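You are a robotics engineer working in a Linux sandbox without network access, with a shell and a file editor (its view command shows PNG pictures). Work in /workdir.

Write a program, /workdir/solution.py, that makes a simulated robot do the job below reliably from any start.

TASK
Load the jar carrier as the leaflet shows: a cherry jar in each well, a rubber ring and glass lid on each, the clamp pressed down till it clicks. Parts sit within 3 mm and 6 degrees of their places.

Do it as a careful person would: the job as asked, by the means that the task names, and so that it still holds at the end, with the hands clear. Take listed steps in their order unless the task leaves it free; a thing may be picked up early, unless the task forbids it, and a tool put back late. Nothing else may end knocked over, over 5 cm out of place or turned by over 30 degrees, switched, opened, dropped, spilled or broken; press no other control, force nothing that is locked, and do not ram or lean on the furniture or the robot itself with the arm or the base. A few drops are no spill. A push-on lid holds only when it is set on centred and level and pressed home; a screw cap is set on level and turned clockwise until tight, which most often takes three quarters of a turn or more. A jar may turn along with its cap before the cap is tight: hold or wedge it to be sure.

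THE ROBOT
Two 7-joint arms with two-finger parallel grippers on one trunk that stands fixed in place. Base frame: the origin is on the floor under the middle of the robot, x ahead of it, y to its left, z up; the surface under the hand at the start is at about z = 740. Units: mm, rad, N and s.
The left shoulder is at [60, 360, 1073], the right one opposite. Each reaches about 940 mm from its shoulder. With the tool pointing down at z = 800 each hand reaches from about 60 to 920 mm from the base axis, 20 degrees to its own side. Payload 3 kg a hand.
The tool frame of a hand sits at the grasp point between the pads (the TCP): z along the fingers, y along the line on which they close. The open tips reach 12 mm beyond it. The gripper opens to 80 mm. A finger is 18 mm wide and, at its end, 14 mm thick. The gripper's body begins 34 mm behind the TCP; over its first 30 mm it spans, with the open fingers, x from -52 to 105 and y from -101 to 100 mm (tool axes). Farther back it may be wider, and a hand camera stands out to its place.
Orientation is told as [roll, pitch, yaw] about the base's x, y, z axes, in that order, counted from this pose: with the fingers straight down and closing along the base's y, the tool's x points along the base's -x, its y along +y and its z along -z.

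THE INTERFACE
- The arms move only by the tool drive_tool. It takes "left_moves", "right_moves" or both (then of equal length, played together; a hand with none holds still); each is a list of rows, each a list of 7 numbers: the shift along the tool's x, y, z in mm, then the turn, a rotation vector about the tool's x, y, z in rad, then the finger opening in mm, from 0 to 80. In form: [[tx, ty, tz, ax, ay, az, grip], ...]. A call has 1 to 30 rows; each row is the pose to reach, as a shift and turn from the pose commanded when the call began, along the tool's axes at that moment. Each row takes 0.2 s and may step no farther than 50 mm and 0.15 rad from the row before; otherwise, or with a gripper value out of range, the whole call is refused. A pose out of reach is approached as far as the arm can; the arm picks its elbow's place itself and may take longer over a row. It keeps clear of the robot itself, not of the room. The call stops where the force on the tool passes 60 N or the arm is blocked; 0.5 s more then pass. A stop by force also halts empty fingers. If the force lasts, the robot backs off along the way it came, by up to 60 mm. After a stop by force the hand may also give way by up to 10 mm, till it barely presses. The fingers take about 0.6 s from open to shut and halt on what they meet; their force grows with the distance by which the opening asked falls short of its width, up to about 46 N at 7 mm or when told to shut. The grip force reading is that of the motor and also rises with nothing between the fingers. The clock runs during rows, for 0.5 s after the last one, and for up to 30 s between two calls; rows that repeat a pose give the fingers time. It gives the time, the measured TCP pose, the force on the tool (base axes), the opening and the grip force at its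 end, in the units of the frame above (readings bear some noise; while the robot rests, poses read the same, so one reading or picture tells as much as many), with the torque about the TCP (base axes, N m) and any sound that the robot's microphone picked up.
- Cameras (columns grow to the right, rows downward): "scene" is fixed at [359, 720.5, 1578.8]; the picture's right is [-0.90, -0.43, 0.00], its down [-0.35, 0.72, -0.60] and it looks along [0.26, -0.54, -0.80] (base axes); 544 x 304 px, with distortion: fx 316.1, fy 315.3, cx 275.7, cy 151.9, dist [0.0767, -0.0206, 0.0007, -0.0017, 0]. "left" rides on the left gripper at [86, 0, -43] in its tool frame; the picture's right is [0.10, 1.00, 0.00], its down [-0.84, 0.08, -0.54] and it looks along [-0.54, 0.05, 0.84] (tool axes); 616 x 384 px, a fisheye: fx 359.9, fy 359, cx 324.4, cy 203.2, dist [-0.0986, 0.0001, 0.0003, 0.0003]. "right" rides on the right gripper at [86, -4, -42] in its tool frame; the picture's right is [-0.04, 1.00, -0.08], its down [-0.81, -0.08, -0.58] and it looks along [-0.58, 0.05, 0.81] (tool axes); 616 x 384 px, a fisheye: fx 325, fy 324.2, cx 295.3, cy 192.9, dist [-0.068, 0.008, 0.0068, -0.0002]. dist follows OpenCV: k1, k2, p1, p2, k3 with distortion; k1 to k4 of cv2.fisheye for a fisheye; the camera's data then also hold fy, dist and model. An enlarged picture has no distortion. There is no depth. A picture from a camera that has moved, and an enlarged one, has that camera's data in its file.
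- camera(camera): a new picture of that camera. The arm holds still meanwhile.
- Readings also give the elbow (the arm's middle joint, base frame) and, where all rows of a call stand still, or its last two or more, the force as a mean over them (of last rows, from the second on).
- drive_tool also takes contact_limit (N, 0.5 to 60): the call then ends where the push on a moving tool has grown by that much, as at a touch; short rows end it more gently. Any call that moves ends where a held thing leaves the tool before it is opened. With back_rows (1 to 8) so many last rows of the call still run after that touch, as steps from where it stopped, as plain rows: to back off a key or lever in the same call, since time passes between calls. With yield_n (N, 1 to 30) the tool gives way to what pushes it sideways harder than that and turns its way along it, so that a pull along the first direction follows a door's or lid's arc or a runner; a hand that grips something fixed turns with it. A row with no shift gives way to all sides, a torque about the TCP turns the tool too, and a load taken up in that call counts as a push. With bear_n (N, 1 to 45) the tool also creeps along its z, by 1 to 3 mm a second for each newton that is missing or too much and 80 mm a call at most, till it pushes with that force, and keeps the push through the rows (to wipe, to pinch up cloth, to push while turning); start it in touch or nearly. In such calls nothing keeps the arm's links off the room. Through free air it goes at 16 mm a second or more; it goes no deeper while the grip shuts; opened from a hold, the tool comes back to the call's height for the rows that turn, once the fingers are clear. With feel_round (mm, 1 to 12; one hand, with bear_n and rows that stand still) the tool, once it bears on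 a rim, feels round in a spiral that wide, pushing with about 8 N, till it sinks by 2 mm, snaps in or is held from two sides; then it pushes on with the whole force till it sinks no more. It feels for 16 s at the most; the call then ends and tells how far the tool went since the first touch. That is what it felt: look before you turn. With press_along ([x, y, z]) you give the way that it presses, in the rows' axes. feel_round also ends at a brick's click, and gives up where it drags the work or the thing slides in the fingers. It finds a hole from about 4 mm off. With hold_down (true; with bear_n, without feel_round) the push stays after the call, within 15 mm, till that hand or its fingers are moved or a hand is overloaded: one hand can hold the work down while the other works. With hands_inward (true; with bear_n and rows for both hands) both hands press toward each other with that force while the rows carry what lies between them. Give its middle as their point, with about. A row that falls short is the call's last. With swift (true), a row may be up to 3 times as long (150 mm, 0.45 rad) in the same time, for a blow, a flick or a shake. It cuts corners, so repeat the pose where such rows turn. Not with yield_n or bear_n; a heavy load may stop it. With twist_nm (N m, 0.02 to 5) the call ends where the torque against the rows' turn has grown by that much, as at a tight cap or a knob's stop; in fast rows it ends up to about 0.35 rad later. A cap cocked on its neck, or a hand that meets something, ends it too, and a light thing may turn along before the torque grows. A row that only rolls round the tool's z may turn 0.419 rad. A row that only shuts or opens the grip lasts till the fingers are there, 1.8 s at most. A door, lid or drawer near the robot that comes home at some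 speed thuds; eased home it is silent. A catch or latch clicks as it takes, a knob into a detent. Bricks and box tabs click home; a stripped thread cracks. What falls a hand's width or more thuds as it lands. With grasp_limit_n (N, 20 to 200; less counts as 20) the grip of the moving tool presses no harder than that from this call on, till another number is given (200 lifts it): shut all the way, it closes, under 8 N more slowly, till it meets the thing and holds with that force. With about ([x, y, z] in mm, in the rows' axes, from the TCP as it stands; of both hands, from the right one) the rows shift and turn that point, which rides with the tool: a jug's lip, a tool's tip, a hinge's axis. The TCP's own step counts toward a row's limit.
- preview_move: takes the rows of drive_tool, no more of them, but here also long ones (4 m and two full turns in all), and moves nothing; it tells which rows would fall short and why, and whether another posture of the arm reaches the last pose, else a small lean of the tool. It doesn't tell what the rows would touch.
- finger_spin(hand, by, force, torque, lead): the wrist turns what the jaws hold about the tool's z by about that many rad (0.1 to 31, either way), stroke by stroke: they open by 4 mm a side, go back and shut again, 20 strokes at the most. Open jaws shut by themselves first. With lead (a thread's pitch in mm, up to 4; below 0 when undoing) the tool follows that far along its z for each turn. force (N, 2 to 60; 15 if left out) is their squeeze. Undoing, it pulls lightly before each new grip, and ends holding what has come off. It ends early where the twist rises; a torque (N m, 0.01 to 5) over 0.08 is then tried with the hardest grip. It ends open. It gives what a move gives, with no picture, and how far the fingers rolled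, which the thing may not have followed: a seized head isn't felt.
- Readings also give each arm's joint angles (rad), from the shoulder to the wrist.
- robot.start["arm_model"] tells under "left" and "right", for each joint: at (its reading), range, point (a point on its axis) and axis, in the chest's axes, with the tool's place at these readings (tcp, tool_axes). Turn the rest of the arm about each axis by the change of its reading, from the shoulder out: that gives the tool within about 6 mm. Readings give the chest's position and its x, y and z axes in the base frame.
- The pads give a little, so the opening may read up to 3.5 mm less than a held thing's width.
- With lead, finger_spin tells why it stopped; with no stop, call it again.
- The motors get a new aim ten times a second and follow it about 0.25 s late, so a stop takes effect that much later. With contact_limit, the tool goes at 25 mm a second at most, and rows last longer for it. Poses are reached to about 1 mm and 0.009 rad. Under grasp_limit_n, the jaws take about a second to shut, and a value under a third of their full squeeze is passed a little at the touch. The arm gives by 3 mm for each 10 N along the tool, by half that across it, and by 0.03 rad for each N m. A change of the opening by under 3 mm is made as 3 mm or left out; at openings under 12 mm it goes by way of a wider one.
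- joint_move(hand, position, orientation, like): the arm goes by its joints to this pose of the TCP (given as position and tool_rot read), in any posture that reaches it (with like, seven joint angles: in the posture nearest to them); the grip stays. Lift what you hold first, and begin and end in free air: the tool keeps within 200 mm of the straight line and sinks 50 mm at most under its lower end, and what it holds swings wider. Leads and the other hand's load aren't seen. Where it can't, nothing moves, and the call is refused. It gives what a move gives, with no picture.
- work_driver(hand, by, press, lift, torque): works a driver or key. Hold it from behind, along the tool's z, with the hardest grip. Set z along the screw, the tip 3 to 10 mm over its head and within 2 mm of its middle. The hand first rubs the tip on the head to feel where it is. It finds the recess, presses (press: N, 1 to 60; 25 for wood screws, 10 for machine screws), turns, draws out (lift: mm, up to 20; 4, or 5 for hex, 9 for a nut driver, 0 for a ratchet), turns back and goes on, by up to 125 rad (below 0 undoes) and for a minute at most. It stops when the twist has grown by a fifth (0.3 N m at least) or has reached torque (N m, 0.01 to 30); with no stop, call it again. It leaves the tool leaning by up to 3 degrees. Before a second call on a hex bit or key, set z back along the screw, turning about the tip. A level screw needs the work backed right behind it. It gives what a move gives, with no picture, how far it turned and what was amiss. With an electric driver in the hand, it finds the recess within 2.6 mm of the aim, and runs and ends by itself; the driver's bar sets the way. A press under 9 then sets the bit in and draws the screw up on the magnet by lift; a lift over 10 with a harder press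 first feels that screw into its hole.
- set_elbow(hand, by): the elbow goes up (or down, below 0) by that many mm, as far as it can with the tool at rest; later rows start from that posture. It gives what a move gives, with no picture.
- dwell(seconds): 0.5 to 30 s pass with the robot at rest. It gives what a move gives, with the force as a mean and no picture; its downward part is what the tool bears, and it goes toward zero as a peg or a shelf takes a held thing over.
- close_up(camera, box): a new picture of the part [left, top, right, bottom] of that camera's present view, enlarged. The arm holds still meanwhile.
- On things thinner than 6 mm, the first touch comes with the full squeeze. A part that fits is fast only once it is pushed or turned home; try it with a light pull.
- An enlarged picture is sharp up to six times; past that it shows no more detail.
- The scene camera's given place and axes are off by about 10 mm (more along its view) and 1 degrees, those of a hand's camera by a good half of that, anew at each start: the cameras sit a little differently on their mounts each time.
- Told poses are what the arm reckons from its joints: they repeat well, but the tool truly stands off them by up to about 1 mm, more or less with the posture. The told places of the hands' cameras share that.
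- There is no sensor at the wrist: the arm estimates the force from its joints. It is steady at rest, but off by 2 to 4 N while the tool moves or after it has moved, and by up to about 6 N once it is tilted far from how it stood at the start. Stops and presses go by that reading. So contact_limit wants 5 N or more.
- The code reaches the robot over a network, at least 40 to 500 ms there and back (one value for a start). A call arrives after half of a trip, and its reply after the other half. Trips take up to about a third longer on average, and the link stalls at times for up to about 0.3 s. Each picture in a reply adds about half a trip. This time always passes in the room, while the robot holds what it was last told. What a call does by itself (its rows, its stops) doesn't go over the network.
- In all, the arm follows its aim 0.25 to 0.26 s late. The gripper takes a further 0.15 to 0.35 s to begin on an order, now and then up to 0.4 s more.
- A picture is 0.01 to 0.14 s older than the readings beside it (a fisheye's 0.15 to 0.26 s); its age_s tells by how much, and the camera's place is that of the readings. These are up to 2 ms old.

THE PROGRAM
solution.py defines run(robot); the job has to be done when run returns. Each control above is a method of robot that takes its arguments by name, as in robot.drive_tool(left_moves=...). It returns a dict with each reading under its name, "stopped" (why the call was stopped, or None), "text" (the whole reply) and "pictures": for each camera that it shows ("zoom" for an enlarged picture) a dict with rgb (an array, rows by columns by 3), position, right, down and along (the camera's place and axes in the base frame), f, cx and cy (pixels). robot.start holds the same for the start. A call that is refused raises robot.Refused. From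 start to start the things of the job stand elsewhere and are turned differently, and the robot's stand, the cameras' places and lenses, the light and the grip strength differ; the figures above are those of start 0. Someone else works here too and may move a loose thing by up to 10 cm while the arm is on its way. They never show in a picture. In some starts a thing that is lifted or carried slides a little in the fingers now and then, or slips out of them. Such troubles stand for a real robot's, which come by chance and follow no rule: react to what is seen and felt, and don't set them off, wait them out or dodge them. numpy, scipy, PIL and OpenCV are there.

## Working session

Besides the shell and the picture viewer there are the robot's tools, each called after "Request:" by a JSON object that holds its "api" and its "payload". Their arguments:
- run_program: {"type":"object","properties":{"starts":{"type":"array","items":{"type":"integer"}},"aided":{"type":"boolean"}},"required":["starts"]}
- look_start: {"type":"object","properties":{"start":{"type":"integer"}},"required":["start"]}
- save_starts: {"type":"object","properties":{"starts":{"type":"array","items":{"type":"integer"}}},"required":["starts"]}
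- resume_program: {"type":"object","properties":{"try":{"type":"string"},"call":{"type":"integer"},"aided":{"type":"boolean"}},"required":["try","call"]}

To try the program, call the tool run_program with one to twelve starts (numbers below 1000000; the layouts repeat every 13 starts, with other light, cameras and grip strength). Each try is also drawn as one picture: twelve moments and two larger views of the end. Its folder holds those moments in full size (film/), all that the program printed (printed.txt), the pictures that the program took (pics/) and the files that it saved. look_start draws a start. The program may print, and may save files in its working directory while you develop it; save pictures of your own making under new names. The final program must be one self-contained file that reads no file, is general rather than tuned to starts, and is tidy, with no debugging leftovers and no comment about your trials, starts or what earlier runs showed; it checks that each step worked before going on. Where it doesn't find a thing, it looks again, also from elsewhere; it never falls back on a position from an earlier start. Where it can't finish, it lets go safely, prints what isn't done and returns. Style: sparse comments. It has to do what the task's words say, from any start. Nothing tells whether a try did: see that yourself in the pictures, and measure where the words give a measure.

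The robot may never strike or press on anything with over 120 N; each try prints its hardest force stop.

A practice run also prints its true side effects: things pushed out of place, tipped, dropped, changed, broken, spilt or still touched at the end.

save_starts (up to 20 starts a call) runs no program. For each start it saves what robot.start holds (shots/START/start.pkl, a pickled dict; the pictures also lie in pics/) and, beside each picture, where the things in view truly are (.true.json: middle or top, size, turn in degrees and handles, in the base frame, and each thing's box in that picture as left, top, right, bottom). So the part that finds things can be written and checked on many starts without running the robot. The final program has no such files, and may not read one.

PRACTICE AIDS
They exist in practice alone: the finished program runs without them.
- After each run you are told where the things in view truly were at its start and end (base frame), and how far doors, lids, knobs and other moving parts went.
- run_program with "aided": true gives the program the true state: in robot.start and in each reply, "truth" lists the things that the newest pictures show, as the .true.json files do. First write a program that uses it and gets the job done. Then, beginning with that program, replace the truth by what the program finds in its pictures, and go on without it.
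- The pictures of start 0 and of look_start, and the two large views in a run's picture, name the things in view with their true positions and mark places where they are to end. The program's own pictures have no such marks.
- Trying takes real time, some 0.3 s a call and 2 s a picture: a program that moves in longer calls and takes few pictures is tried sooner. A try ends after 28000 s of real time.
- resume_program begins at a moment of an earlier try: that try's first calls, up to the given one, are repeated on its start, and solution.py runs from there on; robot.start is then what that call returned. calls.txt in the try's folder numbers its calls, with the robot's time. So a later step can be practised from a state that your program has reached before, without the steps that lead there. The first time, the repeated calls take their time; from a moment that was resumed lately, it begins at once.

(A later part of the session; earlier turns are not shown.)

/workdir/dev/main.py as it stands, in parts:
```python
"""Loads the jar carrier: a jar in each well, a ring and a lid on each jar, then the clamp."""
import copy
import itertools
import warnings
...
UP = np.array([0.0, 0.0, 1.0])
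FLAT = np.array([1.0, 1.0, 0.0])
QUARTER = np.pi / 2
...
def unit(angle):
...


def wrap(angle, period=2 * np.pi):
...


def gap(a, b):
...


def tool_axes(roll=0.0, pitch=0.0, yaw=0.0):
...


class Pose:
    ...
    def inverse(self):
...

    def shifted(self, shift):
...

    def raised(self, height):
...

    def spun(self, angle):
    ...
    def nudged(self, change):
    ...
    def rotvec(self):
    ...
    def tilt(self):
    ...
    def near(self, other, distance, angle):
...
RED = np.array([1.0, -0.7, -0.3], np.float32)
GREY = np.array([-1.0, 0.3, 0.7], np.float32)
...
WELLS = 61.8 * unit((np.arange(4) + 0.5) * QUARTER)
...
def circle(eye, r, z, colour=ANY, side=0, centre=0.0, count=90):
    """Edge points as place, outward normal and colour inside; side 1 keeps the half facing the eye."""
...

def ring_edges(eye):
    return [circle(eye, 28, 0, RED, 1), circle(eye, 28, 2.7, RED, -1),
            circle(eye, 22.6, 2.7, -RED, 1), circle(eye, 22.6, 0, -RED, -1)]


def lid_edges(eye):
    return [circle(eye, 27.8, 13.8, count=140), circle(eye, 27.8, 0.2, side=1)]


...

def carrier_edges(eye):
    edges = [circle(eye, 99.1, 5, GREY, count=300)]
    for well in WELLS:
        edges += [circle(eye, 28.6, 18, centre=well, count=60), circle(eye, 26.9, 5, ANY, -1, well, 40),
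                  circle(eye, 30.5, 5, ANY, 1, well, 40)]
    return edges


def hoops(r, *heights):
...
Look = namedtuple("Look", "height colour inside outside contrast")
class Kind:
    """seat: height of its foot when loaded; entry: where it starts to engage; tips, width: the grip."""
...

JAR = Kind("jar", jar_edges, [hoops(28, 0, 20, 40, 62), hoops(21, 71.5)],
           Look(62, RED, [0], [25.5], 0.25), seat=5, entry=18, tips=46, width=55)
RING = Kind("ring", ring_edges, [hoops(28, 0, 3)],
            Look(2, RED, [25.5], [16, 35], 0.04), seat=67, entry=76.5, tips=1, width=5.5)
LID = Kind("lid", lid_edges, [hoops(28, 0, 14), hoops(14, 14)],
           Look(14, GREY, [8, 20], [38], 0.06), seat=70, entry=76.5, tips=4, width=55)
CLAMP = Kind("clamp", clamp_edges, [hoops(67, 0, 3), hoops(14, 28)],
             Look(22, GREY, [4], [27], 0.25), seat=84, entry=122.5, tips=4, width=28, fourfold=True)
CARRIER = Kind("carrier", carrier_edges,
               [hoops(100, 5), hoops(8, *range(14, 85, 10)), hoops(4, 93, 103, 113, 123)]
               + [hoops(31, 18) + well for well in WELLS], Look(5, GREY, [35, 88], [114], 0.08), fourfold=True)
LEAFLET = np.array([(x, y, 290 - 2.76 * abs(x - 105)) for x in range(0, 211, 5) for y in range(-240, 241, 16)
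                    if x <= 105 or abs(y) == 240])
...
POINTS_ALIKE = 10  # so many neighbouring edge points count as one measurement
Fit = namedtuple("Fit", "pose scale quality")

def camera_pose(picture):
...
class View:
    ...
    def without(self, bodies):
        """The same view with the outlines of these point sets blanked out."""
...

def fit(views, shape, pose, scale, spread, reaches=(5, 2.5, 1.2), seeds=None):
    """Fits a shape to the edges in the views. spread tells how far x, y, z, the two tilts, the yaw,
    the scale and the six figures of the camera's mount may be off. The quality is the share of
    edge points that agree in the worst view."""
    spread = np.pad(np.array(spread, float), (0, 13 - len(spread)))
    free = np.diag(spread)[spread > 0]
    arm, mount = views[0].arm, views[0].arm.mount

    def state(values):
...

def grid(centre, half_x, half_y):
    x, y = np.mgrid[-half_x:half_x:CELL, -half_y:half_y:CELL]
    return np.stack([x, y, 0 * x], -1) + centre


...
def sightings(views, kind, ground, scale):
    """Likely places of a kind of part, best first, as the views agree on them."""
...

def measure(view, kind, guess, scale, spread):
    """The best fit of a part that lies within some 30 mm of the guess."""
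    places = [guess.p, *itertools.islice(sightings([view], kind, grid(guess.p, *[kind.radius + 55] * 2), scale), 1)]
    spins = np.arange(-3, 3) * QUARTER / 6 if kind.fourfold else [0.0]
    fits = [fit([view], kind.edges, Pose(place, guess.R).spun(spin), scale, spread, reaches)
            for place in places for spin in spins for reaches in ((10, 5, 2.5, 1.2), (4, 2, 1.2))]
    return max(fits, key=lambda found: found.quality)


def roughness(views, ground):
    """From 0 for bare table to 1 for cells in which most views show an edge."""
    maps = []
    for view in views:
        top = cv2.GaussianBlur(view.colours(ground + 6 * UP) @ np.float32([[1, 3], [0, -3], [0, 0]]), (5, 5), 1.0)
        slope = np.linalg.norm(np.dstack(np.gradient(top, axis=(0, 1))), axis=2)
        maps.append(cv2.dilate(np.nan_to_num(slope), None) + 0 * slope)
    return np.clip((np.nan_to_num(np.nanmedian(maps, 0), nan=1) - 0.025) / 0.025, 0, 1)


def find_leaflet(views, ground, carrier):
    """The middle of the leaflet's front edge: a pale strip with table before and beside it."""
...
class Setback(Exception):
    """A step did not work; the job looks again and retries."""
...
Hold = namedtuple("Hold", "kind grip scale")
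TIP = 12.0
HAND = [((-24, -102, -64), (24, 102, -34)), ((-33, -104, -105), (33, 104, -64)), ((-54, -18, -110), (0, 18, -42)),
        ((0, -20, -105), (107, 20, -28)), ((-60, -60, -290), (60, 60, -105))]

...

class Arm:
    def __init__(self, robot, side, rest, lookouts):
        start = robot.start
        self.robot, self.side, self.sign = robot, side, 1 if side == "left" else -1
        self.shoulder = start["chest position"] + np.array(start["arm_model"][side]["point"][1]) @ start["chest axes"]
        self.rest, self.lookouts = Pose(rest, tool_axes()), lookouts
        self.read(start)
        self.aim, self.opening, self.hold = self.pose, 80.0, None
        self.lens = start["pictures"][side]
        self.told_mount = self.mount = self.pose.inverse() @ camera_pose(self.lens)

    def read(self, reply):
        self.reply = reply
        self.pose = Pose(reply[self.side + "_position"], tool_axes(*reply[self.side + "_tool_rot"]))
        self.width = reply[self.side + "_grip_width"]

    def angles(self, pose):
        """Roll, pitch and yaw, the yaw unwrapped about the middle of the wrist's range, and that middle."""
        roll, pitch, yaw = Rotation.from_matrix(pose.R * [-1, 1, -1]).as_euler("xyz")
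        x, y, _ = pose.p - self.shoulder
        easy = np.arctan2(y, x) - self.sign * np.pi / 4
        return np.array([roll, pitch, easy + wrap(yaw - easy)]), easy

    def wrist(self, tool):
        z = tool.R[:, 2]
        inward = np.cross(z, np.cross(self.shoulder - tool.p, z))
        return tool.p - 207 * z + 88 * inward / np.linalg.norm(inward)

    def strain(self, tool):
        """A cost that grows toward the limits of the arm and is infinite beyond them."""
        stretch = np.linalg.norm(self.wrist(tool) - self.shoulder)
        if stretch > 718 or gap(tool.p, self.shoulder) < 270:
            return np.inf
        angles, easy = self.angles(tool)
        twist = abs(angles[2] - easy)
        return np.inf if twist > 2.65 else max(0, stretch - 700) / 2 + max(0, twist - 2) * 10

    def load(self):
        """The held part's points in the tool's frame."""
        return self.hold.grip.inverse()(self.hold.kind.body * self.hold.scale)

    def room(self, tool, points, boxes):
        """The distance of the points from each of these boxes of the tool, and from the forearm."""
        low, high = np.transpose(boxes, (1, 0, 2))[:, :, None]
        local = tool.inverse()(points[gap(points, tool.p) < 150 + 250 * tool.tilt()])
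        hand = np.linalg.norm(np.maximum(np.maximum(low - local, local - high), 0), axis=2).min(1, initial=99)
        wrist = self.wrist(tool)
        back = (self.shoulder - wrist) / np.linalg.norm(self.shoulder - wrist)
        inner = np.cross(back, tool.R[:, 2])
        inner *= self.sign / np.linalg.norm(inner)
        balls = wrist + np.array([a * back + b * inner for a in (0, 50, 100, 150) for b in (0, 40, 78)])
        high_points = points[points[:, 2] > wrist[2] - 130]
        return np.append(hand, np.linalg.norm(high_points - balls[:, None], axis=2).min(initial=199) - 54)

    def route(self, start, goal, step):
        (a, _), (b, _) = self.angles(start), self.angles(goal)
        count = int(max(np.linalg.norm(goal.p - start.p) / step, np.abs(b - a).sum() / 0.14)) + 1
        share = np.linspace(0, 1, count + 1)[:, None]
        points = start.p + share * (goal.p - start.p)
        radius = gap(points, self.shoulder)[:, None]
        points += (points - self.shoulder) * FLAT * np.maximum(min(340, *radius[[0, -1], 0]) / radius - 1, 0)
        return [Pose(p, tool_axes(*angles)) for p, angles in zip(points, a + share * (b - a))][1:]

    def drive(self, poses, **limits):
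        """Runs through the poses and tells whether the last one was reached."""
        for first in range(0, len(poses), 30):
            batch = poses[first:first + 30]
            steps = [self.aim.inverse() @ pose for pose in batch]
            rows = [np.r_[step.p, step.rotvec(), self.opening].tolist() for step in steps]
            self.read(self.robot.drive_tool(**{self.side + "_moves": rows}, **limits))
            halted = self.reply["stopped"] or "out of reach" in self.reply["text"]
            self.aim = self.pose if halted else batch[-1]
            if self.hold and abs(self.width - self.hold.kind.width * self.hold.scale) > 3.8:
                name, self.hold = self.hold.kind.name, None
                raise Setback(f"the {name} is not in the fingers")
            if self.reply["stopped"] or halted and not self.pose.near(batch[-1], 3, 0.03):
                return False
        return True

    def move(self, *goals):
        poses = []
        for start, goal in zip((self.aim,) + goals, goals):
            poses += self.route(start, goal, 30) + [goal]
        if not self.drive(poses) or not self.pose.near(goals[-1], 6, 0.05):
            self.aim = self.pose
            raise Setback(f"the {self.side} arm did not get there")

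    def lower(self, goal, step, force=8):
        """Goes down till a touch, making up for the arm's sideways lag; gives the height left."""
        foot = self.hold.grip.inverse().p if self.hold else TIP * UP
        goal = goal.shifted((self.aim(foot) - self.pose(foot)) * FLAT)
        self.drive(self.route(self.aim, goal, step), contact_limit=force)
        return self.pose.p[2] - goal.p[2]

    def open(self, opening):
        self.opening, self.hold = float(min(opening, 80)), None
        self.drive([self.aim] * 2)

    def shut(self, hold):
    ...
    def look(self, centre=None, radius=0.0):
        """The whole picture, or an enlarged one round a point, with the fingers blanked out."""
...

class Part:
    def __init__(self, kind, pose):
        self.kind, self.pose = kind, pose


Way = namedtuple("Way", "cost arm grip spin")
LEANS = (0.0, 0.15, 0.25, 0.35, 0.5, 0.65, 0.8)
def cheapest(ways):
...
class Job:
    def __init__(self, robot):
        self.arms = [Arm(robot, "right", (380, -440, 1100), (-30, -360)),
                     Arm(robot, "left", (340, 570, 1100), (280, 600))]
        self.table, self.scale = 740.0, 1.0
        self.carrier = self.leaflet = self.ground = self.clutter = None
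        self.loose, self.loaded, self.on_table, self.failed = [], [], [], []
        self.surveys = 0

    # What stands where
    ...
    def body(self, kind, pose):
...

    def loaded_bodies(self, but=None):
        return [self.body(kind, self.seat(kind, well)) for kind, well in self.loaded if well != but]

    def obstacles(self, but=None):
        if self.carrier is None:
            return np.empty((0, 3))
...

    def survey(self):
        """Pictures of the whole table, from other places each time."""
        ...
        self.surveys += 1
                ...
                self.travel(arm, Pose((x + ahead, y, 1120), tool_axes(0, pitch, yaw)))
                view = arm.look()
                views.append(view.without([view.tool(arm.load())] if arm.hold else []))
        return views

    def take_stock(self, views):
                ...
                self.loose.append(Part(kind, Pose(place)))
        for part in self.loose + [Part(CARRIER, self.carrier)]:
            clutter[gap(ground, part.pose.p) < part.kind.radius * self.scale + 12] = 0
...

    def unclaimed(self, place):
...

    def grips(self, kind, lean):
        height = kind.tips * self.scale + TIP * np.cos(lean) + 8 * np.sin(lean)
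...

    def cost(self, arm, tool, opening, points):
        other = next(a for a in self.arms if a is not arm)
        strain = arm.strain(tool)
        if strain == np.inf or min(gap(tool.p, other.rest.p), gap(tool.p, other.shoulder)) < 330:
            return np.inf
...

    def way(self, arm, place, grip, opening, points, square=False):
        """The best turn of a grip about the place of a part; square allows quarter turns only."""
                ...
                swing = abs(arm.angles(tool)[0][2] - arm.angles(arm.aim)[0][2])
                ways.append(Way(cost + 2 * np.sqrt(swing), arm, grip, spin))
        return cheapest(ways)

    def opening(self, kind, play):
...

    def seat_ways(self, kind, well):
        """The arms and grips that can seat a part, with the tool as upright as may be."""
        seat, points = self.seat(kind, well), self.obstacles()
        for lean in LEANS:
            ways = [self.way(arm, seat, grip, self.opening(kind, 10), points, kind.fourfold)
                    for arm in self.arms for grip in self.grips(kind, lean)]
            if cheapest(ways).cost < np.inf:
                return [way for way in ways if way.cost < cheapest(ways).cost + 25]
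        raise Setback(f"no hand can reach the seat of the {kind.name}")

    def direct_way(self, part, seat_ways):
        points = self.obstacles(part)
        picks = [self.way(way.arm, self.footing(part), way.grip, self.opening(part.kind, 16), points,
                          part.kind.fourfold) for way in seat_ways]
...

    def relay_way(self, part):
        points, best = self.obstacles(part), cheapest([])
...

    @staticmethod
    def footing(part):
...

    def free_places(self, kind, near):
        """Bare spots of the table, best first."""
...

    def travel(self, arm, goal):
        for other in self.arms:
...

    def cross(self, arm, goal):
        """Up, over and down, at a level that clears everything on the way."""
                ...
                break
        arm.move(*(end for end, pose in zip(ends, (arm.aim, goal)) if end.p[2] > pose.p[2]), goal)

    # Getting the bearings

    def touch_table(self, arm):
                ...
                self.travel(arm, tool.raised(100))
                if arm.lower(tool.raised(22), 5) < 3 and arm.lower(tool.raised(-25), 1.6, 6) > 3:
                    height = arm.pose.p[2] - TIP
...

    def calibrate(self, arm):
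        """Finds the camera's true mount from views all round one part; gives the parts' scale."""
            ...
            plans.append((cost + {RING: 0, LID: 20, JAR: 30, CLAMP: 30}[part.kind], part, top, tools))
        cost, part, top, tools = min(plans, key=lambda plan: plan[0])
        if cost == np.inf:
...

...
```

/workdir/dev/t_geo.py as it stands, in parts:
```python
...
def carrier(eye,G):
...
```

```bash
cd /workdir/dev; python - <<'E'
s=open('main.py').read()
def rep(a,b):
    global s
    assert s.count(a)==1,(s.count(a),a)
    s=s.replace(a,b)
def between(a,b,new):
    global s
    i=s.index(a);j=s.index(b,i) if b else len(s)
    s=s[:i]+new+s[j:]

between('def ring_edges','def lid_edges','''def ring_edges(eye, foot=0):
    return [circle(eye, 28, foot, RED, 1), circle(eye, 28, foot + 2.7, RED, -1),
            circle(eye, 22.6, foot + 2.7, -RED, 1), circle(eye, 22.6, foot, -RED, -1)]


def ringed_jar_edges(eye):
    return [circle(eye, 28, 55, side=1), *ring_edges(eye, 62)]


''')
between('def carrier_edges','    for well in WELLS','''def plate_edges(eye):
    return [circle(eye, 99.1, 5, GREY, count=300)]


def carrier_edges(eye):
    edges = plate_edges(eye)
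''')
rep("def fit(views, shape, pose, scale, spread, reaches=(5, 2.5, 1.2), seeds=None):","def fit(views, shape, pose, scale, spread, reaches, seeds=None):")
rep('''def grid(centre''','''def fits(view, shape, guesses, scale, spread, reaches=NEAR):
    return [fit([view], shape, guess, scale, spread, reaches) for guess in guesses]


def best(candidates):
    return max(candidates, key=lambda found: found.quality)


def grid(centre''')
rep('''Fit = namedtuple''','''NEAR, WIDE = (4, 2, 1.2, 1.2), (10, 5, 2.5, 1.2)
Fit = namedtuple''')
between('def measure(','def roughness','''def search(view, kind, guess, scale, heights=(0,), depth=1.2, tilt=0.0, count=1):
    """Fits of a part that lies within some 40 mm of the guess, at about one of the heights above it."""
    guesses = []
    for level in (guess.raised(height) for height in heights):
        places = sightings([view], kind, grid(level.p, *[kind.radius + 55] * 2), scale)
        guesses += [Pose(place, guess.R).spun(spin) for place in (level.p, *itertools.islice(places, count))
                    for spin in (np.arange(-3, 3) * QUARTER / 6 if kind.fourfold else [0.0])]
    spread = (10, 10, depth, tilt, tilt, 0.3 * kind.fourfold)
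    return [found for reaches in (WIDE, NEAR) for found in fits(view, kind.edges, guesses, scale, spread, reaches)]


''')
rep("seat=70, entry=76.5, tips=4,","seat=70, entry=76.5, tips=2,")

between('class Arm:','    def load(self)','''class Arm:
    def __init__(self, robot, side, rest, lookouts):
        start = robot.start
        self.robot, self.side, self.sign = robot, side, 1 if side == "left" else -1
        self.shoulder = start["chest position"] + np.array(start["arm_model"][side]["point"][1]) @ start["chest axes"]
        self.rest, self.lookouts = Pose((*rest, ALOFT), tool_axes()), lookouts
        self.read(start)
        self.aim, self.opening, self.hold, self.lost = self.pose, 80.0, None, None
        self.lens = start["pictures"][side]
        self.told_mount = self.mount = self.pose.inverse() @ camera_pose(self.lens)

    def read(self, reply):
        self.reply = reply
        self.pose = Pose(reply[self.side + "_position"], tool_axes(*reply[self.side + "_tool_rot"]))
        self.width = reply[self.side + "_grip_width"]

    def bearing(self, pose):
        x, y, _ = pose.p - self.shoulder
        return np.arctan2(y, x)

    def angles(self, pose):
        """Roll, pitch and yaw, the yaw unwrapped about the middle of the wrist's range, and that middle."""
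        roll, pitch, yaw = Rotation.from_matrix(pose.R * [-1, 1, -1]).as_euler("xyz")
        easy = self.bearing(pose) - self.sign * np.pi / 4
        return np.array([roll, pitch, easy + wrap(yaw - easy)]), easy

    def wrist(self, tool):
        z = tool.R[:, 2]
        inward = np.cross(z, np.cross(self.shoulder - tool.p, z))
        return tool.p - 207 * z + 88 * inward / np.linalg.norm(inward)

    def reach(self, tool):
        """How far the wrist is from the shoulder, straight and over the ground."""
        wrist = self.wrist(tool)
        return np.linalg.norm(wrist - self.shoulder), gap(wrist, self.shoulder)

    def strain(self, tool):
        """A cost that grows toward the limits of the arm and is infinite beyond them."""
        stretch, radius = self.reach(tool)
        if stretch > 714 or radius < 205:
            return np.inf
        angles, easy = self.angles(tool)
        twist = abs(angles[2] - easy)
        return np.inf if twist > 2.65 else max(0, stretch - 690, 225 - radius) / 2 + max(0, twist - 2) * 10

    def aloft(self, pose):
        """An easy pose high above the table, in the same direction."""
        return Pose(self.shoulder * FLAT + 520 * unit(self.bearing(pose)) + ALOFT * UP, tool_axes())

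    def resting(self):
        return self.pose.near(self.rest, 10, 0.1)

    def twisted(self):
        return abs(self.reply[self.side + "_joint angles"][2]) > 1.3

    def heard_click(self):
        return "snap" in self.reply["text"] or "click" in self.reply["text"]

''')
between('    def route(self','    def open(self','''    def route(self, start, goal, step):
        """Poses along the straight way, bent where that would leave the arm's range."""
        (a, _), (b, _) = self.angles(start), self.angles(goal)
        count = int(max(np.linalg.norm(goal.p - start.p) / step, np.abs(b - a).sum() / 0.14)) + 1
        stretches, radii = zip(self.reach(start), self.reach(goal))
        poses = []
        for share in np.arange(1, count + 1) / count:
            pose = Pose(start.p + share * (goal.p - start.p), tool_axes(*(a + share * (b - a))))
            stretch, radius = self.reach(pose)
            outward = max(min(250, *radii) - radius, 0) - max(stretch - max(700, *stretches), 0)
            poses.append(pose.shifted(outward * unit(self.bearing(pose))))
        return poses

    def command(self, control, goal, **arguments):
        """Calls a control that is to end at the goal, and checks that a held part is still there."""
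        try:
            self.read(control(**arguments))
        except self.robot.Refused as refusal:
            raise Setback(f"the {self.side} arm refused a move: {refusal}") from None
        halted = self.reply["stopped"] or "out of reach" in self.reply["text"]
        self.aim = self.pose if halted else goal
        if self.hold and abs(self.width - self.hold.kind.width * self.hold.scale) > 3.8:
            self.lost, self.hold = Part(self.hold.kind, self.pose @ self.hold.grip.inverse()), None
            raise Setback(f"the {self.lost.kind.name} is not in the fingers")
        return not self.reply["stopped"] and (not halted or self.pose.near(goal, 3, 0.03))

    def drive(self, poses, **limits):
        """Runs through the poses and tells whether the last one was reached."""
        for first in range(0, len(poses), 30):
            batch = poses[first:first + 30]
            steps = [self.aim.inverse() @ pose for pose in batch]
            rows = [np.r_[step.p, step.rotvec(), self.opening].tolist() for step in steps]
            if not self.command(self.robot.drive_tool, batch[-1], **{self.side + "_moves": rows}, **limits):
                return False
        return True

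    def move(self, *goals):
        poses = []
        for start, goal in zip((self.aim,) + goals, goals):
            poses += self.route(start, goal, 30) + [goal]
        if not self.drive(poses) or not self.pose.near(goals[-1], 8, 0.05):
            self.aim = self.pose
            raise Setback(f"the {self.side} arm did not get there")

    def swing(self, goal):
        """Moves by the joints into the posture with the elbow up."""
        base = -self.sign * self.bearing(goal)
        if not self.command(self.robot.joint_move, goal, hand=self.side, position=goal.p.tolist(),
                            orientation=[0, 0, 0], like=[base, 0, 0, 2.2, 0, 1.0, base]):
            raise Setback(f"the {self.side} arm did not swing round")

    def raise_elbow(self):
        elbow, wrist = self.reply[self.side + "_elbow"] - self.shoulder, self.wrist(self.pose) - self.shoulder
        if abs(np.cross(wrist, elbow)[2]) > 70 * gap(wrist, 0):
            self.command(self.robot.set_elbow, self.aim, hand=self.side, by=300)

    def lower(self, goal, step, force=8, beyond=0):
        """Goes to the goal, or beyond it, till a touch, making up for the arm's lag; gives the height left."""
        foot = self.hold.grip.inverse().p if self.hold else TIP * UP
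        end = goal.shifted(self.aim(foot) - self.pose(foot)).raised(-beyond)
        self.drive(self.route(self.aim, end, step), contact_limit=force)
        return self.pose.p[2] - goal.p[2]

    def feel_round(self, goal):
        """Feels for the hole under a held part; gives the height left."""
        self.drive([self.aim] * 2, bear_n=8, feel_round=4)
        self.aim = self.pose
        return self.pose.p[2] - goal.p[2]

''')
rep('''TIP = 12.0
''','''TIP = 12.0
ALOFT = 1100.0
''')
rep('''class Part:
    def __init__(self, kind, pose):
        self.kind, self.pose = kind, pose


Way =''','Way =')
rep('''JAR = Kind(''','''class Part:
    def __init__(self, kind, pose):
        self.kind, self.pose = kind, pose


JAR = Kind(''')

rep('''        self.surveys = 0
''','''        self.surveys, self.calibrated = 0, False
''')
between('    def loaded_bodies','    def obstacles','''    def loaded_bodies(self):
        return [self.body(kind, self.seat(kind, well)) for kind, well in self.loaded]

    def grounded(self, pose):
        return Pose(pose.p * FLAT + self.table * UP).spun(pose.yaw())

    def astray(self, part):
        """Whether a loose part lies on the carrier."""
        return gap(part.pose.p, self.carrier.p) < (CARRIER.radius + 15) * self.scale

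''')
between('''                view = arm.look()
                views.append(view.without([view.tool(arm.load())]''','        for part in self.loose + [Part(CARRIER','''                views.append(arm.look())
        return views

    def take_stock(self, views):
        ground = grid((660, 180, self.table), 480, 780)
        if not self.calibrated:
            place = next(sightings(views, CARRIER, ground, self.scale), None)
            if place is None:
                raise Setback("the carrier is not in sight")
            self.carrier, self.loose = Pose(place), []
        self.leaflet = find_leaflet(views, ground, self.carrier.p)
        clutter = roughness(views, ground)
        views = [view.without([self.leaflet(LEAFLET), *self.loaded_bodies()]) for view in views]
        self.loose = [part for part in self.loose if self.astray(part)]
        for kind, count in ((JAR, 4), (CLAMP, 1), (RING, 4), (LID, 4)):
            places = (p for p in sightings(views, kind, ground, self.scale) if self.unclaimed(p))
            for place in itertools.islice(places, count - sum(done is kind for done, _ in self.loaded)):
                self.loose.append(Part(kind, Pose(place)))
''')
between('    def seat_ways','    def direct_way','''    def seat_ways(self, kind, well):
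        """The arms and grips that can seat a part, with the tool as upright as may be."""
        seat, points, ways = self.seat(kind, well), self.obstacles(), []
        for lean in LEANS:
            extra = lean * (200 if kind in (RING, CLAMP) else 60)
            if extra < cheapest(ways).cost + 25:
                ways += [self.way(arm, seat, grip, self.opening(kind, 10), points, kind.fourfold, extra)
                         for arm in self.arms for grip in self.grips(kind, lean)]
        if cheapest(ways).cost == np.inf:
            raise Setback(f"no hand can reach the seat of the {kind.name}")
        return [way for way in ways if way.cost < cheapest(ways).cost + 25]

''')
rep("opening, points, square=False):","opening, points, square=False, extra=0.0):")
rep("Way(cost + 2 * np.sqrt(swing), arm","Way(extra + cost + 2 * np.sqrt(swing), arm")
between('    def relay_way','    @staticmethod','''    def any_way(self, place, grips, opening, points):
        """The best way to a place with either arm; grips gives the grips for a lean."""
        ways = []
        for lean in LEANS:
            extra = 25 + 40 * lean
            if extra < cheapest(ways).cost:
                ways += [self.way(arm, place, grip, opening, points, extra=extra)
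                         for arm in self.arms for grip in grips(lean)]
        return cheapest(ways)

    def pick_way(self, part, seat_ways):
        """The best way to pick a part up, and whether that hold can seat it."""
        way = direct = self.direct_way(part, seat_ways)
        if direct.cost > 25:
            way = cheapest([direct, self.any_way(self.footing(part), lambda lean: self.grips(part.kind, lean),
                                                 self.opening(part.kind, 16), self.obstacles(part))])
        return way, way is direct

''')
between('    def travel(self','    def cross','''    def park(self, arm):
        if not arm.resting():
            self.rise(arm)
            arm.swing(arm.rest)

    def rise(self, arm):
        if arm.pose.p[2] < ALOFT - 70:
            self.cross(arm, arm.aloft(arm.pose))

    def travel(self, arm, goal):
        self.park(self.other(arm))
        if arm.resting() or arm.twisted() and not arm.hold:
            self.rise(arm)
            arm.swing(arm.aloft(goal))
        self.cross(arm, goal)

''')
rep('''if end.p[2] > pose.p[2]), goal)
''','''if end.p[2] > pose.p[2]), goal)
        arm.raise_elbow()
''')
rep('''        other = next(a for a in self.arms if a is not arm)
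        strain = arm.strain(tool)
''','''        other, strain = self.other(arm), arm.strain(tool)
''')
rep('''    def grips(self''','''    def other(self, arm):
        return next(other for other in self.arms if other is not arm)

    def grips(self''')
rep("if arm.lower(tool.raised(22), 5) < 3 and arm.lower(tool.raised(-25), 1.6, 6) > 3:","if arm.lower(tool.raised(22), 5) < 3 and arm.lower(tool.raised(-25), 1.6, 6) > 3:")
between('        cost, part, top, tools = min(plans',None,'''        for cost, part, top, tools in sorted(plans, key=lambda plan: plan[0])[:4]:
            if cost == np.inf:
                break
            found = self.circle_part(arm, part.kind, top, tools)
            if found.quality > 0.55 and found.pose.tilt() < 0.025:
                return found.scale
            arm.mount = arm.told_mount
        raise Setback(f"the {arm.side} camera could not be calibrated")

    def circle_part(self, arm, kind, top, tools):
        guess, views, seeds = self.grounded(top), [], []
        arm.open(80)
        for tool in tools:
            self.travel(arm, tool)
            views.append(arm.look(top.p, kind.radius + 35))
            found = best(search(views[-1], kind, guess, self.scale, (-12, 0, 12), depth=5))
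            if found.quality < 0.5:
                return found
            seeds.append(found.pose)
        spread = (20, 20, 0, 0.05, 0.05, kind.fourfold, 0.05, 4, 4, 8, 0.008, 0.008, 0.008)
        return fit(views, kind.edges, self.grounded(seeds[0]), self.scale, spread, (12, 2.5, 1.2, 0.8), seeds)

    def check_carrier(self):
        grip = Pose((-40, 0, 210), tool_axes())
        for _ in range(2):
            points = self.obstacles()
            way = cheapest(self.way(arm, self.carrier, grip, 80, points) for arm in self.arms)
            if way.cost == np.inf:
                raise Setback("the carrier is out of reach")
            tool = self.carrier.spun(way.spin) @ grip
            self.travel(way.arm, tool)
            view = way.arm.look(self.carrier.p, 130).without(self.loaded_bodies())
            found = best(search(view, CARRIER, self.carrier, self.scale))
            if found.quality > 0.5:
                spin = wrap(found.pose.yaw() - self.carrier.yaw(), QUARTER)
                self.carrier = self.grounded(Pose(found.pose.p, self.carrier.R).spun(spin))
                return
            self.failed.append((way.arm, tool))
            guesses = map(self.carrier.shifted, grid(0, 110, 110)[::6, ::6].reshape(-1, 3))
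            found = best(fits(way.arm.look(), plate_edges, guesses, self.scale, (10, 10, 1.2), WIDE))
            if found.quality > 0.3:
                self.carrier = self.grounded(found.pose)
        raise Setback("the carrier is not where it was")

    def get_bearings(self):
        views = self.survey()
        self.take_stock(views)
        heights = [self.touch_table(arm) for arm in reversed(self.arms)]
        self.table = np.mean([height for height in heights if height < min(heights) + 3])
        scales = []
        for arm in self.arms:
            scales.append(self.calibrate(arm))
            self.scale = np.mean(scales)
        self.take_stock(views)
        self.check_carrier()
        self.calibrated = True

    # Handling one part

    def inspect(self, arm, part):
        kind, guess = part.kind, self.grounded(part.pose)
        if self.astray(part):
            heights = np.arange(0, part.pose.p[2] - self.table + 8, 8)
            view = arm.look(guess.p + (heights.mean() + kind.look.height) * UP, kind.radius + 55)
            taken = [self.seat(kind, well) for done, well in self.loaded if done is kind]
            found = best(found for found in search(view, kind, guess, self.scale, heights, 4, 0.15, 3)
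                         if not any(seat.near(found.pose, 12, 9) for seat in taken))
        else:
            view = arm.look(guess.p + kind.look.height * UP, kind.radius + 28)
            found = best(search(view, kind, guess, self.scale))
            if found.quality < 0.8:
                propped = best(search(view, kind, guess, self.scale, (3, 8, 14), 4, 0.15))
                found = propped if propped.quality > found.quality + 0.15 else found
        if found.quality < 0.6:
            self.loose.remove(part)
            raise Setback(f"the {kind.name} is not where it was")
        flat = found.pose.tilt() < 0.04 and found.pose.p[2] < self.table + 3.5
        part.pose = self.grounded(found.pose) if flat else found.pose

    def approach(self, part, seat_ways):
        """Brings a hand over the part and measures it; gives the way to pick it up."""
        way, direct = self.pick_way(part, seat_ways)
        for attempt in range(4):
            if way.cost == np.inf:
                raise Setback(f"no hand can get at the {part.kind.name}")
            arm, tool = way.arm, self.footing(part).spun(way.spin) @ way.grip
            hover = tool.raised(100 if part.kind is CLAMP else 70)
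            if attempt and arm.pose.near(hover, 20, 0.3):
                break
            with self.trying(arm, tool):
                arm.open(self.opening(part.kind, 16))
                self.travel(arm, hover)
                self.inspect(arm, part)
            if attempt < 3:
                way, direct = self.pick_way(part, seat_ways)
        return way, direct

    def pick(self, part, way):
        kind, arm, grip = part.kind, way.arm, way.grip
        footing = self.footing(part).spun(way.spin)
        tool, tips = footing @ grip, kind.tips * self.scale
        with self.trying(arm, tool):
            if arm.lower(footing @ grip.raised(kind.height * self.scale - tips + 6), 5) > 4:
                raise Setback(f"something is in the way above the {kind.name}")
            if kind is JAR:
                left = arm.lower(tool, 3)
            else:
                clearance = tips if kind is LID else 1
                left = arm.lower(tool.raised(-clearance), 1, 6, beyond=6)
                arm.move(arm.aim.raised(max(clearance, -left - 1)))
            if left > 3.5:
                raise Setback(f"the fingers did not get round the {kind.name}")
        self.loose.remove(part)
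        arm.shut(Hold(kind, grip, self.scale))
        arm.move(arm.aim.raised(15))

    def check_hold(self, arm):
        """Measures how the part sits in the fingers; tells whether it could."""
        kind, grip, scale = arm.hold
        if kind is RING and arm.pose.tilt() < 0.1:
            return True  # upright pads centre a ring by its wall
        guess = arm.pose @ grip.inverse()
        view = arm.look(guess(kind.look.height * scale * UP), min(kind.radius + 14, 60))
        if kind is RING:
            found = fit([view], kind.edges, guess, scale, (2, 0.3, 2, 0.1, 0.1), NEAR)
            if found.quality > 0.7:
                arm.hold = Hold(kind, Pose(found.pose.p, guess.R).inverse() @ view.tool, scale)
            return True
        for shifts, tilts in (([0], [0]), ((-8, -4, 0, 4, 8), (-0.2, -0.1, 0, 0.1, 0.2))):
            guesses = [guess.nudged(np.array([shift, 0, -slide, 0, tilt, 0]))
                       for slide in range(-3, 16, 3) for shift in shifts for tilt in tilts]
            found = best(fits(view, kind.edges, guesses, scale, (2, 0.7, 1.5, 0.01, 0.03, 0.05 * kind.fourfold)))
            if found.quality > (0.4 if kind is CLAMP else 0.7):
                arm.hold = Hold(kind, found.pose.inverse() @ view.tool, scale)
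                return True
        return False

    def set_down(self, arm, seat_ways=None):
        """Sets the held part on a bare spot, from which one of the seat ways can take it on."""
        kind, points = arm.hold.kind, self.obstacles()
        for place in self.free_places(kind, arm.pose.p):
            way = self.way(arm, place, arm.hold.grip, self.opening(kind, 12), points)
            part = Part(kind, place.spun(way.spin))
            if way.cost < 15 and (not seat_ways or self.direct_way(part, seat_ways).cost < 8):
                break
        else:
            raise Setback(f"there is no room to set the {kind.name} down")
        with self.trying(arm, part.pose @ arm.hold.grip):
            self.travel(arm, part.pose.raised(40) @ arm.hold.grip)
            sure = self.check_hold(arm)
            left = arm.lower(part.pose @ arm.hold.grip, 2, 6, beyond=8)
            if left > 5 and sure and self.check_hold(arm) and arm.pose.p[2] - arm.hold.grip.p[2] > self.table + 6:
                raise Setback("the spot is not free")
        arm.open(self.opening(kind, 12))
        self.loose.append(part)
        arm.move(arm.aim.raised(70))
        return part

    def check_seat(self, arm, kind, well):
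        seat, hidden = self.seat(kind, well), [arm.pose(arm.load() * 1.03)]
        if kind in (RING, LID):
            guess, shape = self.seat(JAR, well), jar_edges if kind is RING else ringed_jar_edges
            view, spin = arm.look(seat.p, 45), 0
        else:
            guess, shape = self.carrier, carrier_edges
            view, spin = arm.look(self.grounded(seat).p, 85 if kind is JAR else 115), 0.02
            hidden += self.loaded_bodies() + [self.carrier(POST * self.scale)]
        found = fit([view.without(hidden)], shape, guess, self.scale, (3, 3, 1.2, 0, 0, spin), NEAR)
        if found.quality < (0.25 if kind is LID else 0.4):
            raise Setback(f"the seat of the {kind.name} is not where it was")
        if guess is self.carrier:
            self.carrier = self.grounded(found.pose)
        return found.pose @ guess.inverse() @ seat

    def insert(self, arm, tool, seat, feel):
        """Lowers the held part into its seat and lets go; tells whether it went in."""
        kind = arm.hold.kind
        rise, slack = (kind.entry - kind.seat) * self.scale, 15 if kind is CLAMP else 3.2
        if arm.lower(tool.raised(rise + 6), 5) > 4:
            return False
        if kind is RING:
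            self.drop_ring(arm, tool.raised(rise), seat)
            return True
        left = arm.lower(tool, 2 if kind is CLAMP else 1.3, 7, beyond=6)
        if left > slack and (not feel or arm.feel_round(tool) > slack):
            return False
        if kind is CLAMP:
            self.press(arm)
        arm.open(self.opening(kind, 10))
        return True

    def press(self, arm):
        for force in (20, 33, 46, 56):
            if not arm.heard_click():
                arm.lower(arm.pose, 1, force, beyond=8 + force / 3)
        self.clicked = arm.heard_click()

    def drop_ring(self, arm, tool, seat):
        """The inner finger stops on the jar's rim, and after letting go wipes the ring off that rim."""
        outward = (tool.p - seat.p) * FLAT / gap(tool.p, seat.p)
        arm.lower(tool, 1, 5, beyond=8)
        arm.move(arm.aim.shifted(0.7 * UP + outward))
        arm.open(16)
        arm.move(arm.aim.shifted(3 * outward), arm.aim.shifted(6 * outward))

    def put(self, arm, well):
        """Seats the held part; gives the seat as this arm's camera sees it."""
        kind = arm.hold.kind
        seat, rise = self.seat(kind, well), (kind.entry - kind.seat) * self.scale
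        way = self.way(arm, seat, arm.hold.grip, self.opening(kind, 10), self.obstacles(), kind.fourfold)
        with self.trying(arm, seat.spun(way.spin) @ arm.hold.grip):
            for attempt in range(4):
                self.travel(arm, seat.spun(way.spin).raised(rise + 35) @ arm.hold.grip)
                if not self.check_hold(arm):
                    raise Setback(f"the {kind.name} sits badly in the fingers")
                seat = self.check_seat(arm, kind, well)
                if self.insert(arm, seat.spun(way.spin) @ arm.hold.grip, seat, feel=attempt > 0):
                    arm.move(arm.aim.raised(90 if kind is CLAMP else 65))
                    return seat
            raise Setback(f"the {kind.name} did not go home")

    def check_seated(self, arm, kind, seat):
        """Where the part at the seat is, or None if it is not seen there."""
        view = arm.look(seat.p + kind.look.height * UP, kind.radius + 18)
        guesses = [seat.shifted((x, y, 5)) for x in (-4, 0, 4) for y in (-4, 0, 4)] + [seat, seat.raised(12)]
        found = fit([view], kind.edges, seat, self.scale, (2, 2, 1.2, 0.02, 0.02, 0.05 * kind.fourfold), NEAR)
        if found.quality < 0.8:
            found = best([found] + fits(view, kind.edges, guesses, self.scale, (4, 4, 3, 0.15, 0.15)))
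        return found.pose if found.quality > 0.45 else None

    @staticmethod
    def sits(pose, seat):
        return pose is not None and gap(pose.p, seat.p) < 5 and abs(pose.p[2] - seat.p[2]) < 3.5 and pose.tilt() < 0.07

    def reseat_ring(self, ring, seat):
        """Circles the shut fingertips inside the ring, just above the rim that it is caught on."""
        rim = seat.raised((RING.entry - RING.seat) * self.scale)
        way = self.any_way(rim, lambda lean: [Pose(grip.p * UP, grip.R) for grip in self.grips(RING, lean)[:1]],
                           0, self.obstacles() - 10 * UP)
        if way.cost == np.inf:
            raise Setback("no hand can get at the ring")
        arm, middle = way.arm, rim.spun(way.spin) @ way.grip
        middle = middle.shifted((rim.p - middle(TIP * UP)) * FLAT)
        start = middle.shifted(np.clip(ring.p - seat.p, -25, 25) * FLAT / 2)
        arm.open(0)
        self.travel(arm, start.raised(20))
        if arm.lower(start, 1.5, 5) < 1.5:
            circuit = [middle.shifted(middle.R @ (u * (10, 8, 0)) * FLAT)
                       for u in unit(np.linspace(0, 2.5 * np.pi, 25))]
            lag = arm.aim.p - arm.pose.p
            arm.drive([pose.shifted(lag) for pose in (middle, *circuit, middle)], contact_limit=8)
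        arm.move(arm.aim.raised(65))
        return self.check_seated(arm, RING, seat)

    # The whole job

    def choose(self, kind, seat_ways):
        parts = sorted((part for part in self.loose if part.kind is kind),
                       key=lambda part: gap(part.pose.p, self.carrier.p))
        for part in parts:
            if self.pick_way(part, seat_ways)[0].cost < np.inf:
                return part
        raise Setback(f"no hand can get at a {kind.name}" if parts else f"no {kind.name} is in sight")

    def settle(self, part, seat):
        """Tells whether a part sits in its seat, after easing a ring that is nearly there into it."""
        for _ in range(3):
            if part.kind is RING and not self.sits(part.pose, seat) and seat.near(Pose(part.pose.p, seat.R), 25, 1):
                part.pose = self.reseat_ring(part.pose, seat) or part.pose
        return self.sits(part.pose, seat)

    def load(self, kind, well):
        seat_ways = self.seat_ways(kind, well)
        part = self.choose(kind, seat_ways)
        for _ in range(4):
            way, direct = self.approach(part, seat_ways)
            if kind is not CLAMP and self.settle(part, self.seat(kind, well)):
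                break
            self.pick(part, way)
            if not direct:
                part = self.set_down(way.arm, seat_ways)
                continue
            seat = self.put(way.arm, well)
            part = Part(kind, self.check_seated(way.arm, kind, seat) or seat.raised(30))
            self.loose.append(part)
            if self.clicked if kind is CLAMP else self.settle(part, seat):
                break
        else:
            raise Setback(f"the {kind.name} does not stay in its seat")
        self.loose.remove(part)
        self.loaded.append((kind, well))

    def let_go(self):
        """Backs the hands away from the work, sets down what they hold and parks them."""
        for arm in sorted(self.arms, key=Arm.resting):
            if arm.lost and self.astray(arm.lost):
                self.loose.append(arm.lost)
            arm.lost = None
            if arm.pose.p[2] < self.table + 200 and not arm.hold:
                arm.open(max(arm.width + 6, 16))
                arm.drive(arm.route(arm.aim, arm.aim.raised(70), 15))
            arm.raise_elbow()
            if arm.hold:
                self.set_down(arm)
            self.park(arm)

    def persist(self, step, *args):
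        for attempt in range(6):
            try:
                if attempt:
                    self.let_go()
                    if self.calibrated:
                        self.check_carrier()
                        self.take_stock(self.survey())
                return step(*args)
            except Setback as setback:
                print("Setback:", setback)
        raise Setback("too many setbacks")


def run(robot):
    warnings.simplefilter("ignore", RuntimeWarning)
    job = Job(robot)
    try:
        job.persist(job.get_bearings)
        wells = sorted(range(4), key=lambda well: -job.seat(JAR, well).p[0])
        for kind, well in itertools.product((JAR, RING, LID), wells):
            job.persist(job.load, kind, well)
        job.persist(job.check_carrier)
        job.persist(job.load, CLAMP, None)
        print("The carrier is loaded and the clamp has clicked.")
    except Setback as setback:
        print("Not finished:", setback)
    for _ in range(3):
        with contextlib.suppress(Setback):
            return job.let_go()
''')
rep('''    def grips(self''','''    @contextlib.contextmanager
    def trying(self, arm, tool):
        """Makes later plans avoid a tool pose at which a step went wrong."""
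        try:
            yield
        except Setback:
            self.failed.append((arm, tool))
            raise

    def grips(self''')
rep('import copy\n','import contextlib\nimport copy\n')
between('CARRIER = Kind(','LEAFLET =','''POST = np.vstack([hoops(8, *range(4, 85, 10)), hoops(4, 93, 103, 113, 123)])
CARRIER = Kind("carrier", carrier_edges, [hoops(100, 5), POST, *(hoops(31, 18) + well for well in WELLS)],
               Look(5, GREY, [35, 88], [114], 0.08), fourfold=True)
''')
rep("self.surveys, self.calibrated = 0, False","self.surveys, self.calibrated, self.clicked = 0, False, False")
open('main.py','w').write(s)
E
python -c "import main"; grep -n "def calibrate" -A22 main.py
```

```text
795:    def calibrate(self, arm):
796-        """Finds the camera's true mount from views all round one part; gives the parts' scale."""
797-        points, plans = self.obstacles(), []
798-        for part in self.loose:
799-            x, y, _ = part.pose.p - arm.shoulder
800-            top = Pose(part.pose.p * FLAT + (self.table + part.kind.look.height) * UP)
801-            tools = [top.spun(np.arctan2(y, x) + arm.sign * spin) @ Pose(offset, tool_axes()) for spin, offset in
802-                     ((0, (-60, 120, 260)), (0, (-60, -120, 260)), (1.4, (-10, 0, 120)), (0, (-10, 0, 120)),
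803-                      (-1.4, (-30, 0, 120)), (-2.9, (-10, 0, 120)))]
804-            cost = sum(self.cost(arm, tool, 80, points) for tool in tools) + abs(np.hypot(x, y) - 550) / 20
805-            plans.append((cost + {RING: 0, LID: 20, JAR: 30, CLAMP: 30}[part.kind], part, top, tools))
806-        for cost, part, top, tools in sorted(plans, key=lambda plan: plan[0])[:4]:
807-            if cost == np.inf:
808-                break
809-            found = self.circle_part(arm, part.kind, top, tools)
810-            if found.quality > 0.55 and found.pose.tilt() < 0.025:
811-                return found.scale
812-            arm.mount = arm.told_mount
813-        raise Setback(f"the {arm.side} camera could not be calibrated")
814-
815-    def circle_part(self, arm, kind, top, tools):
816-        guess, views, seeds = self.grounded(top), [], []
817-        arm.open(80)
```

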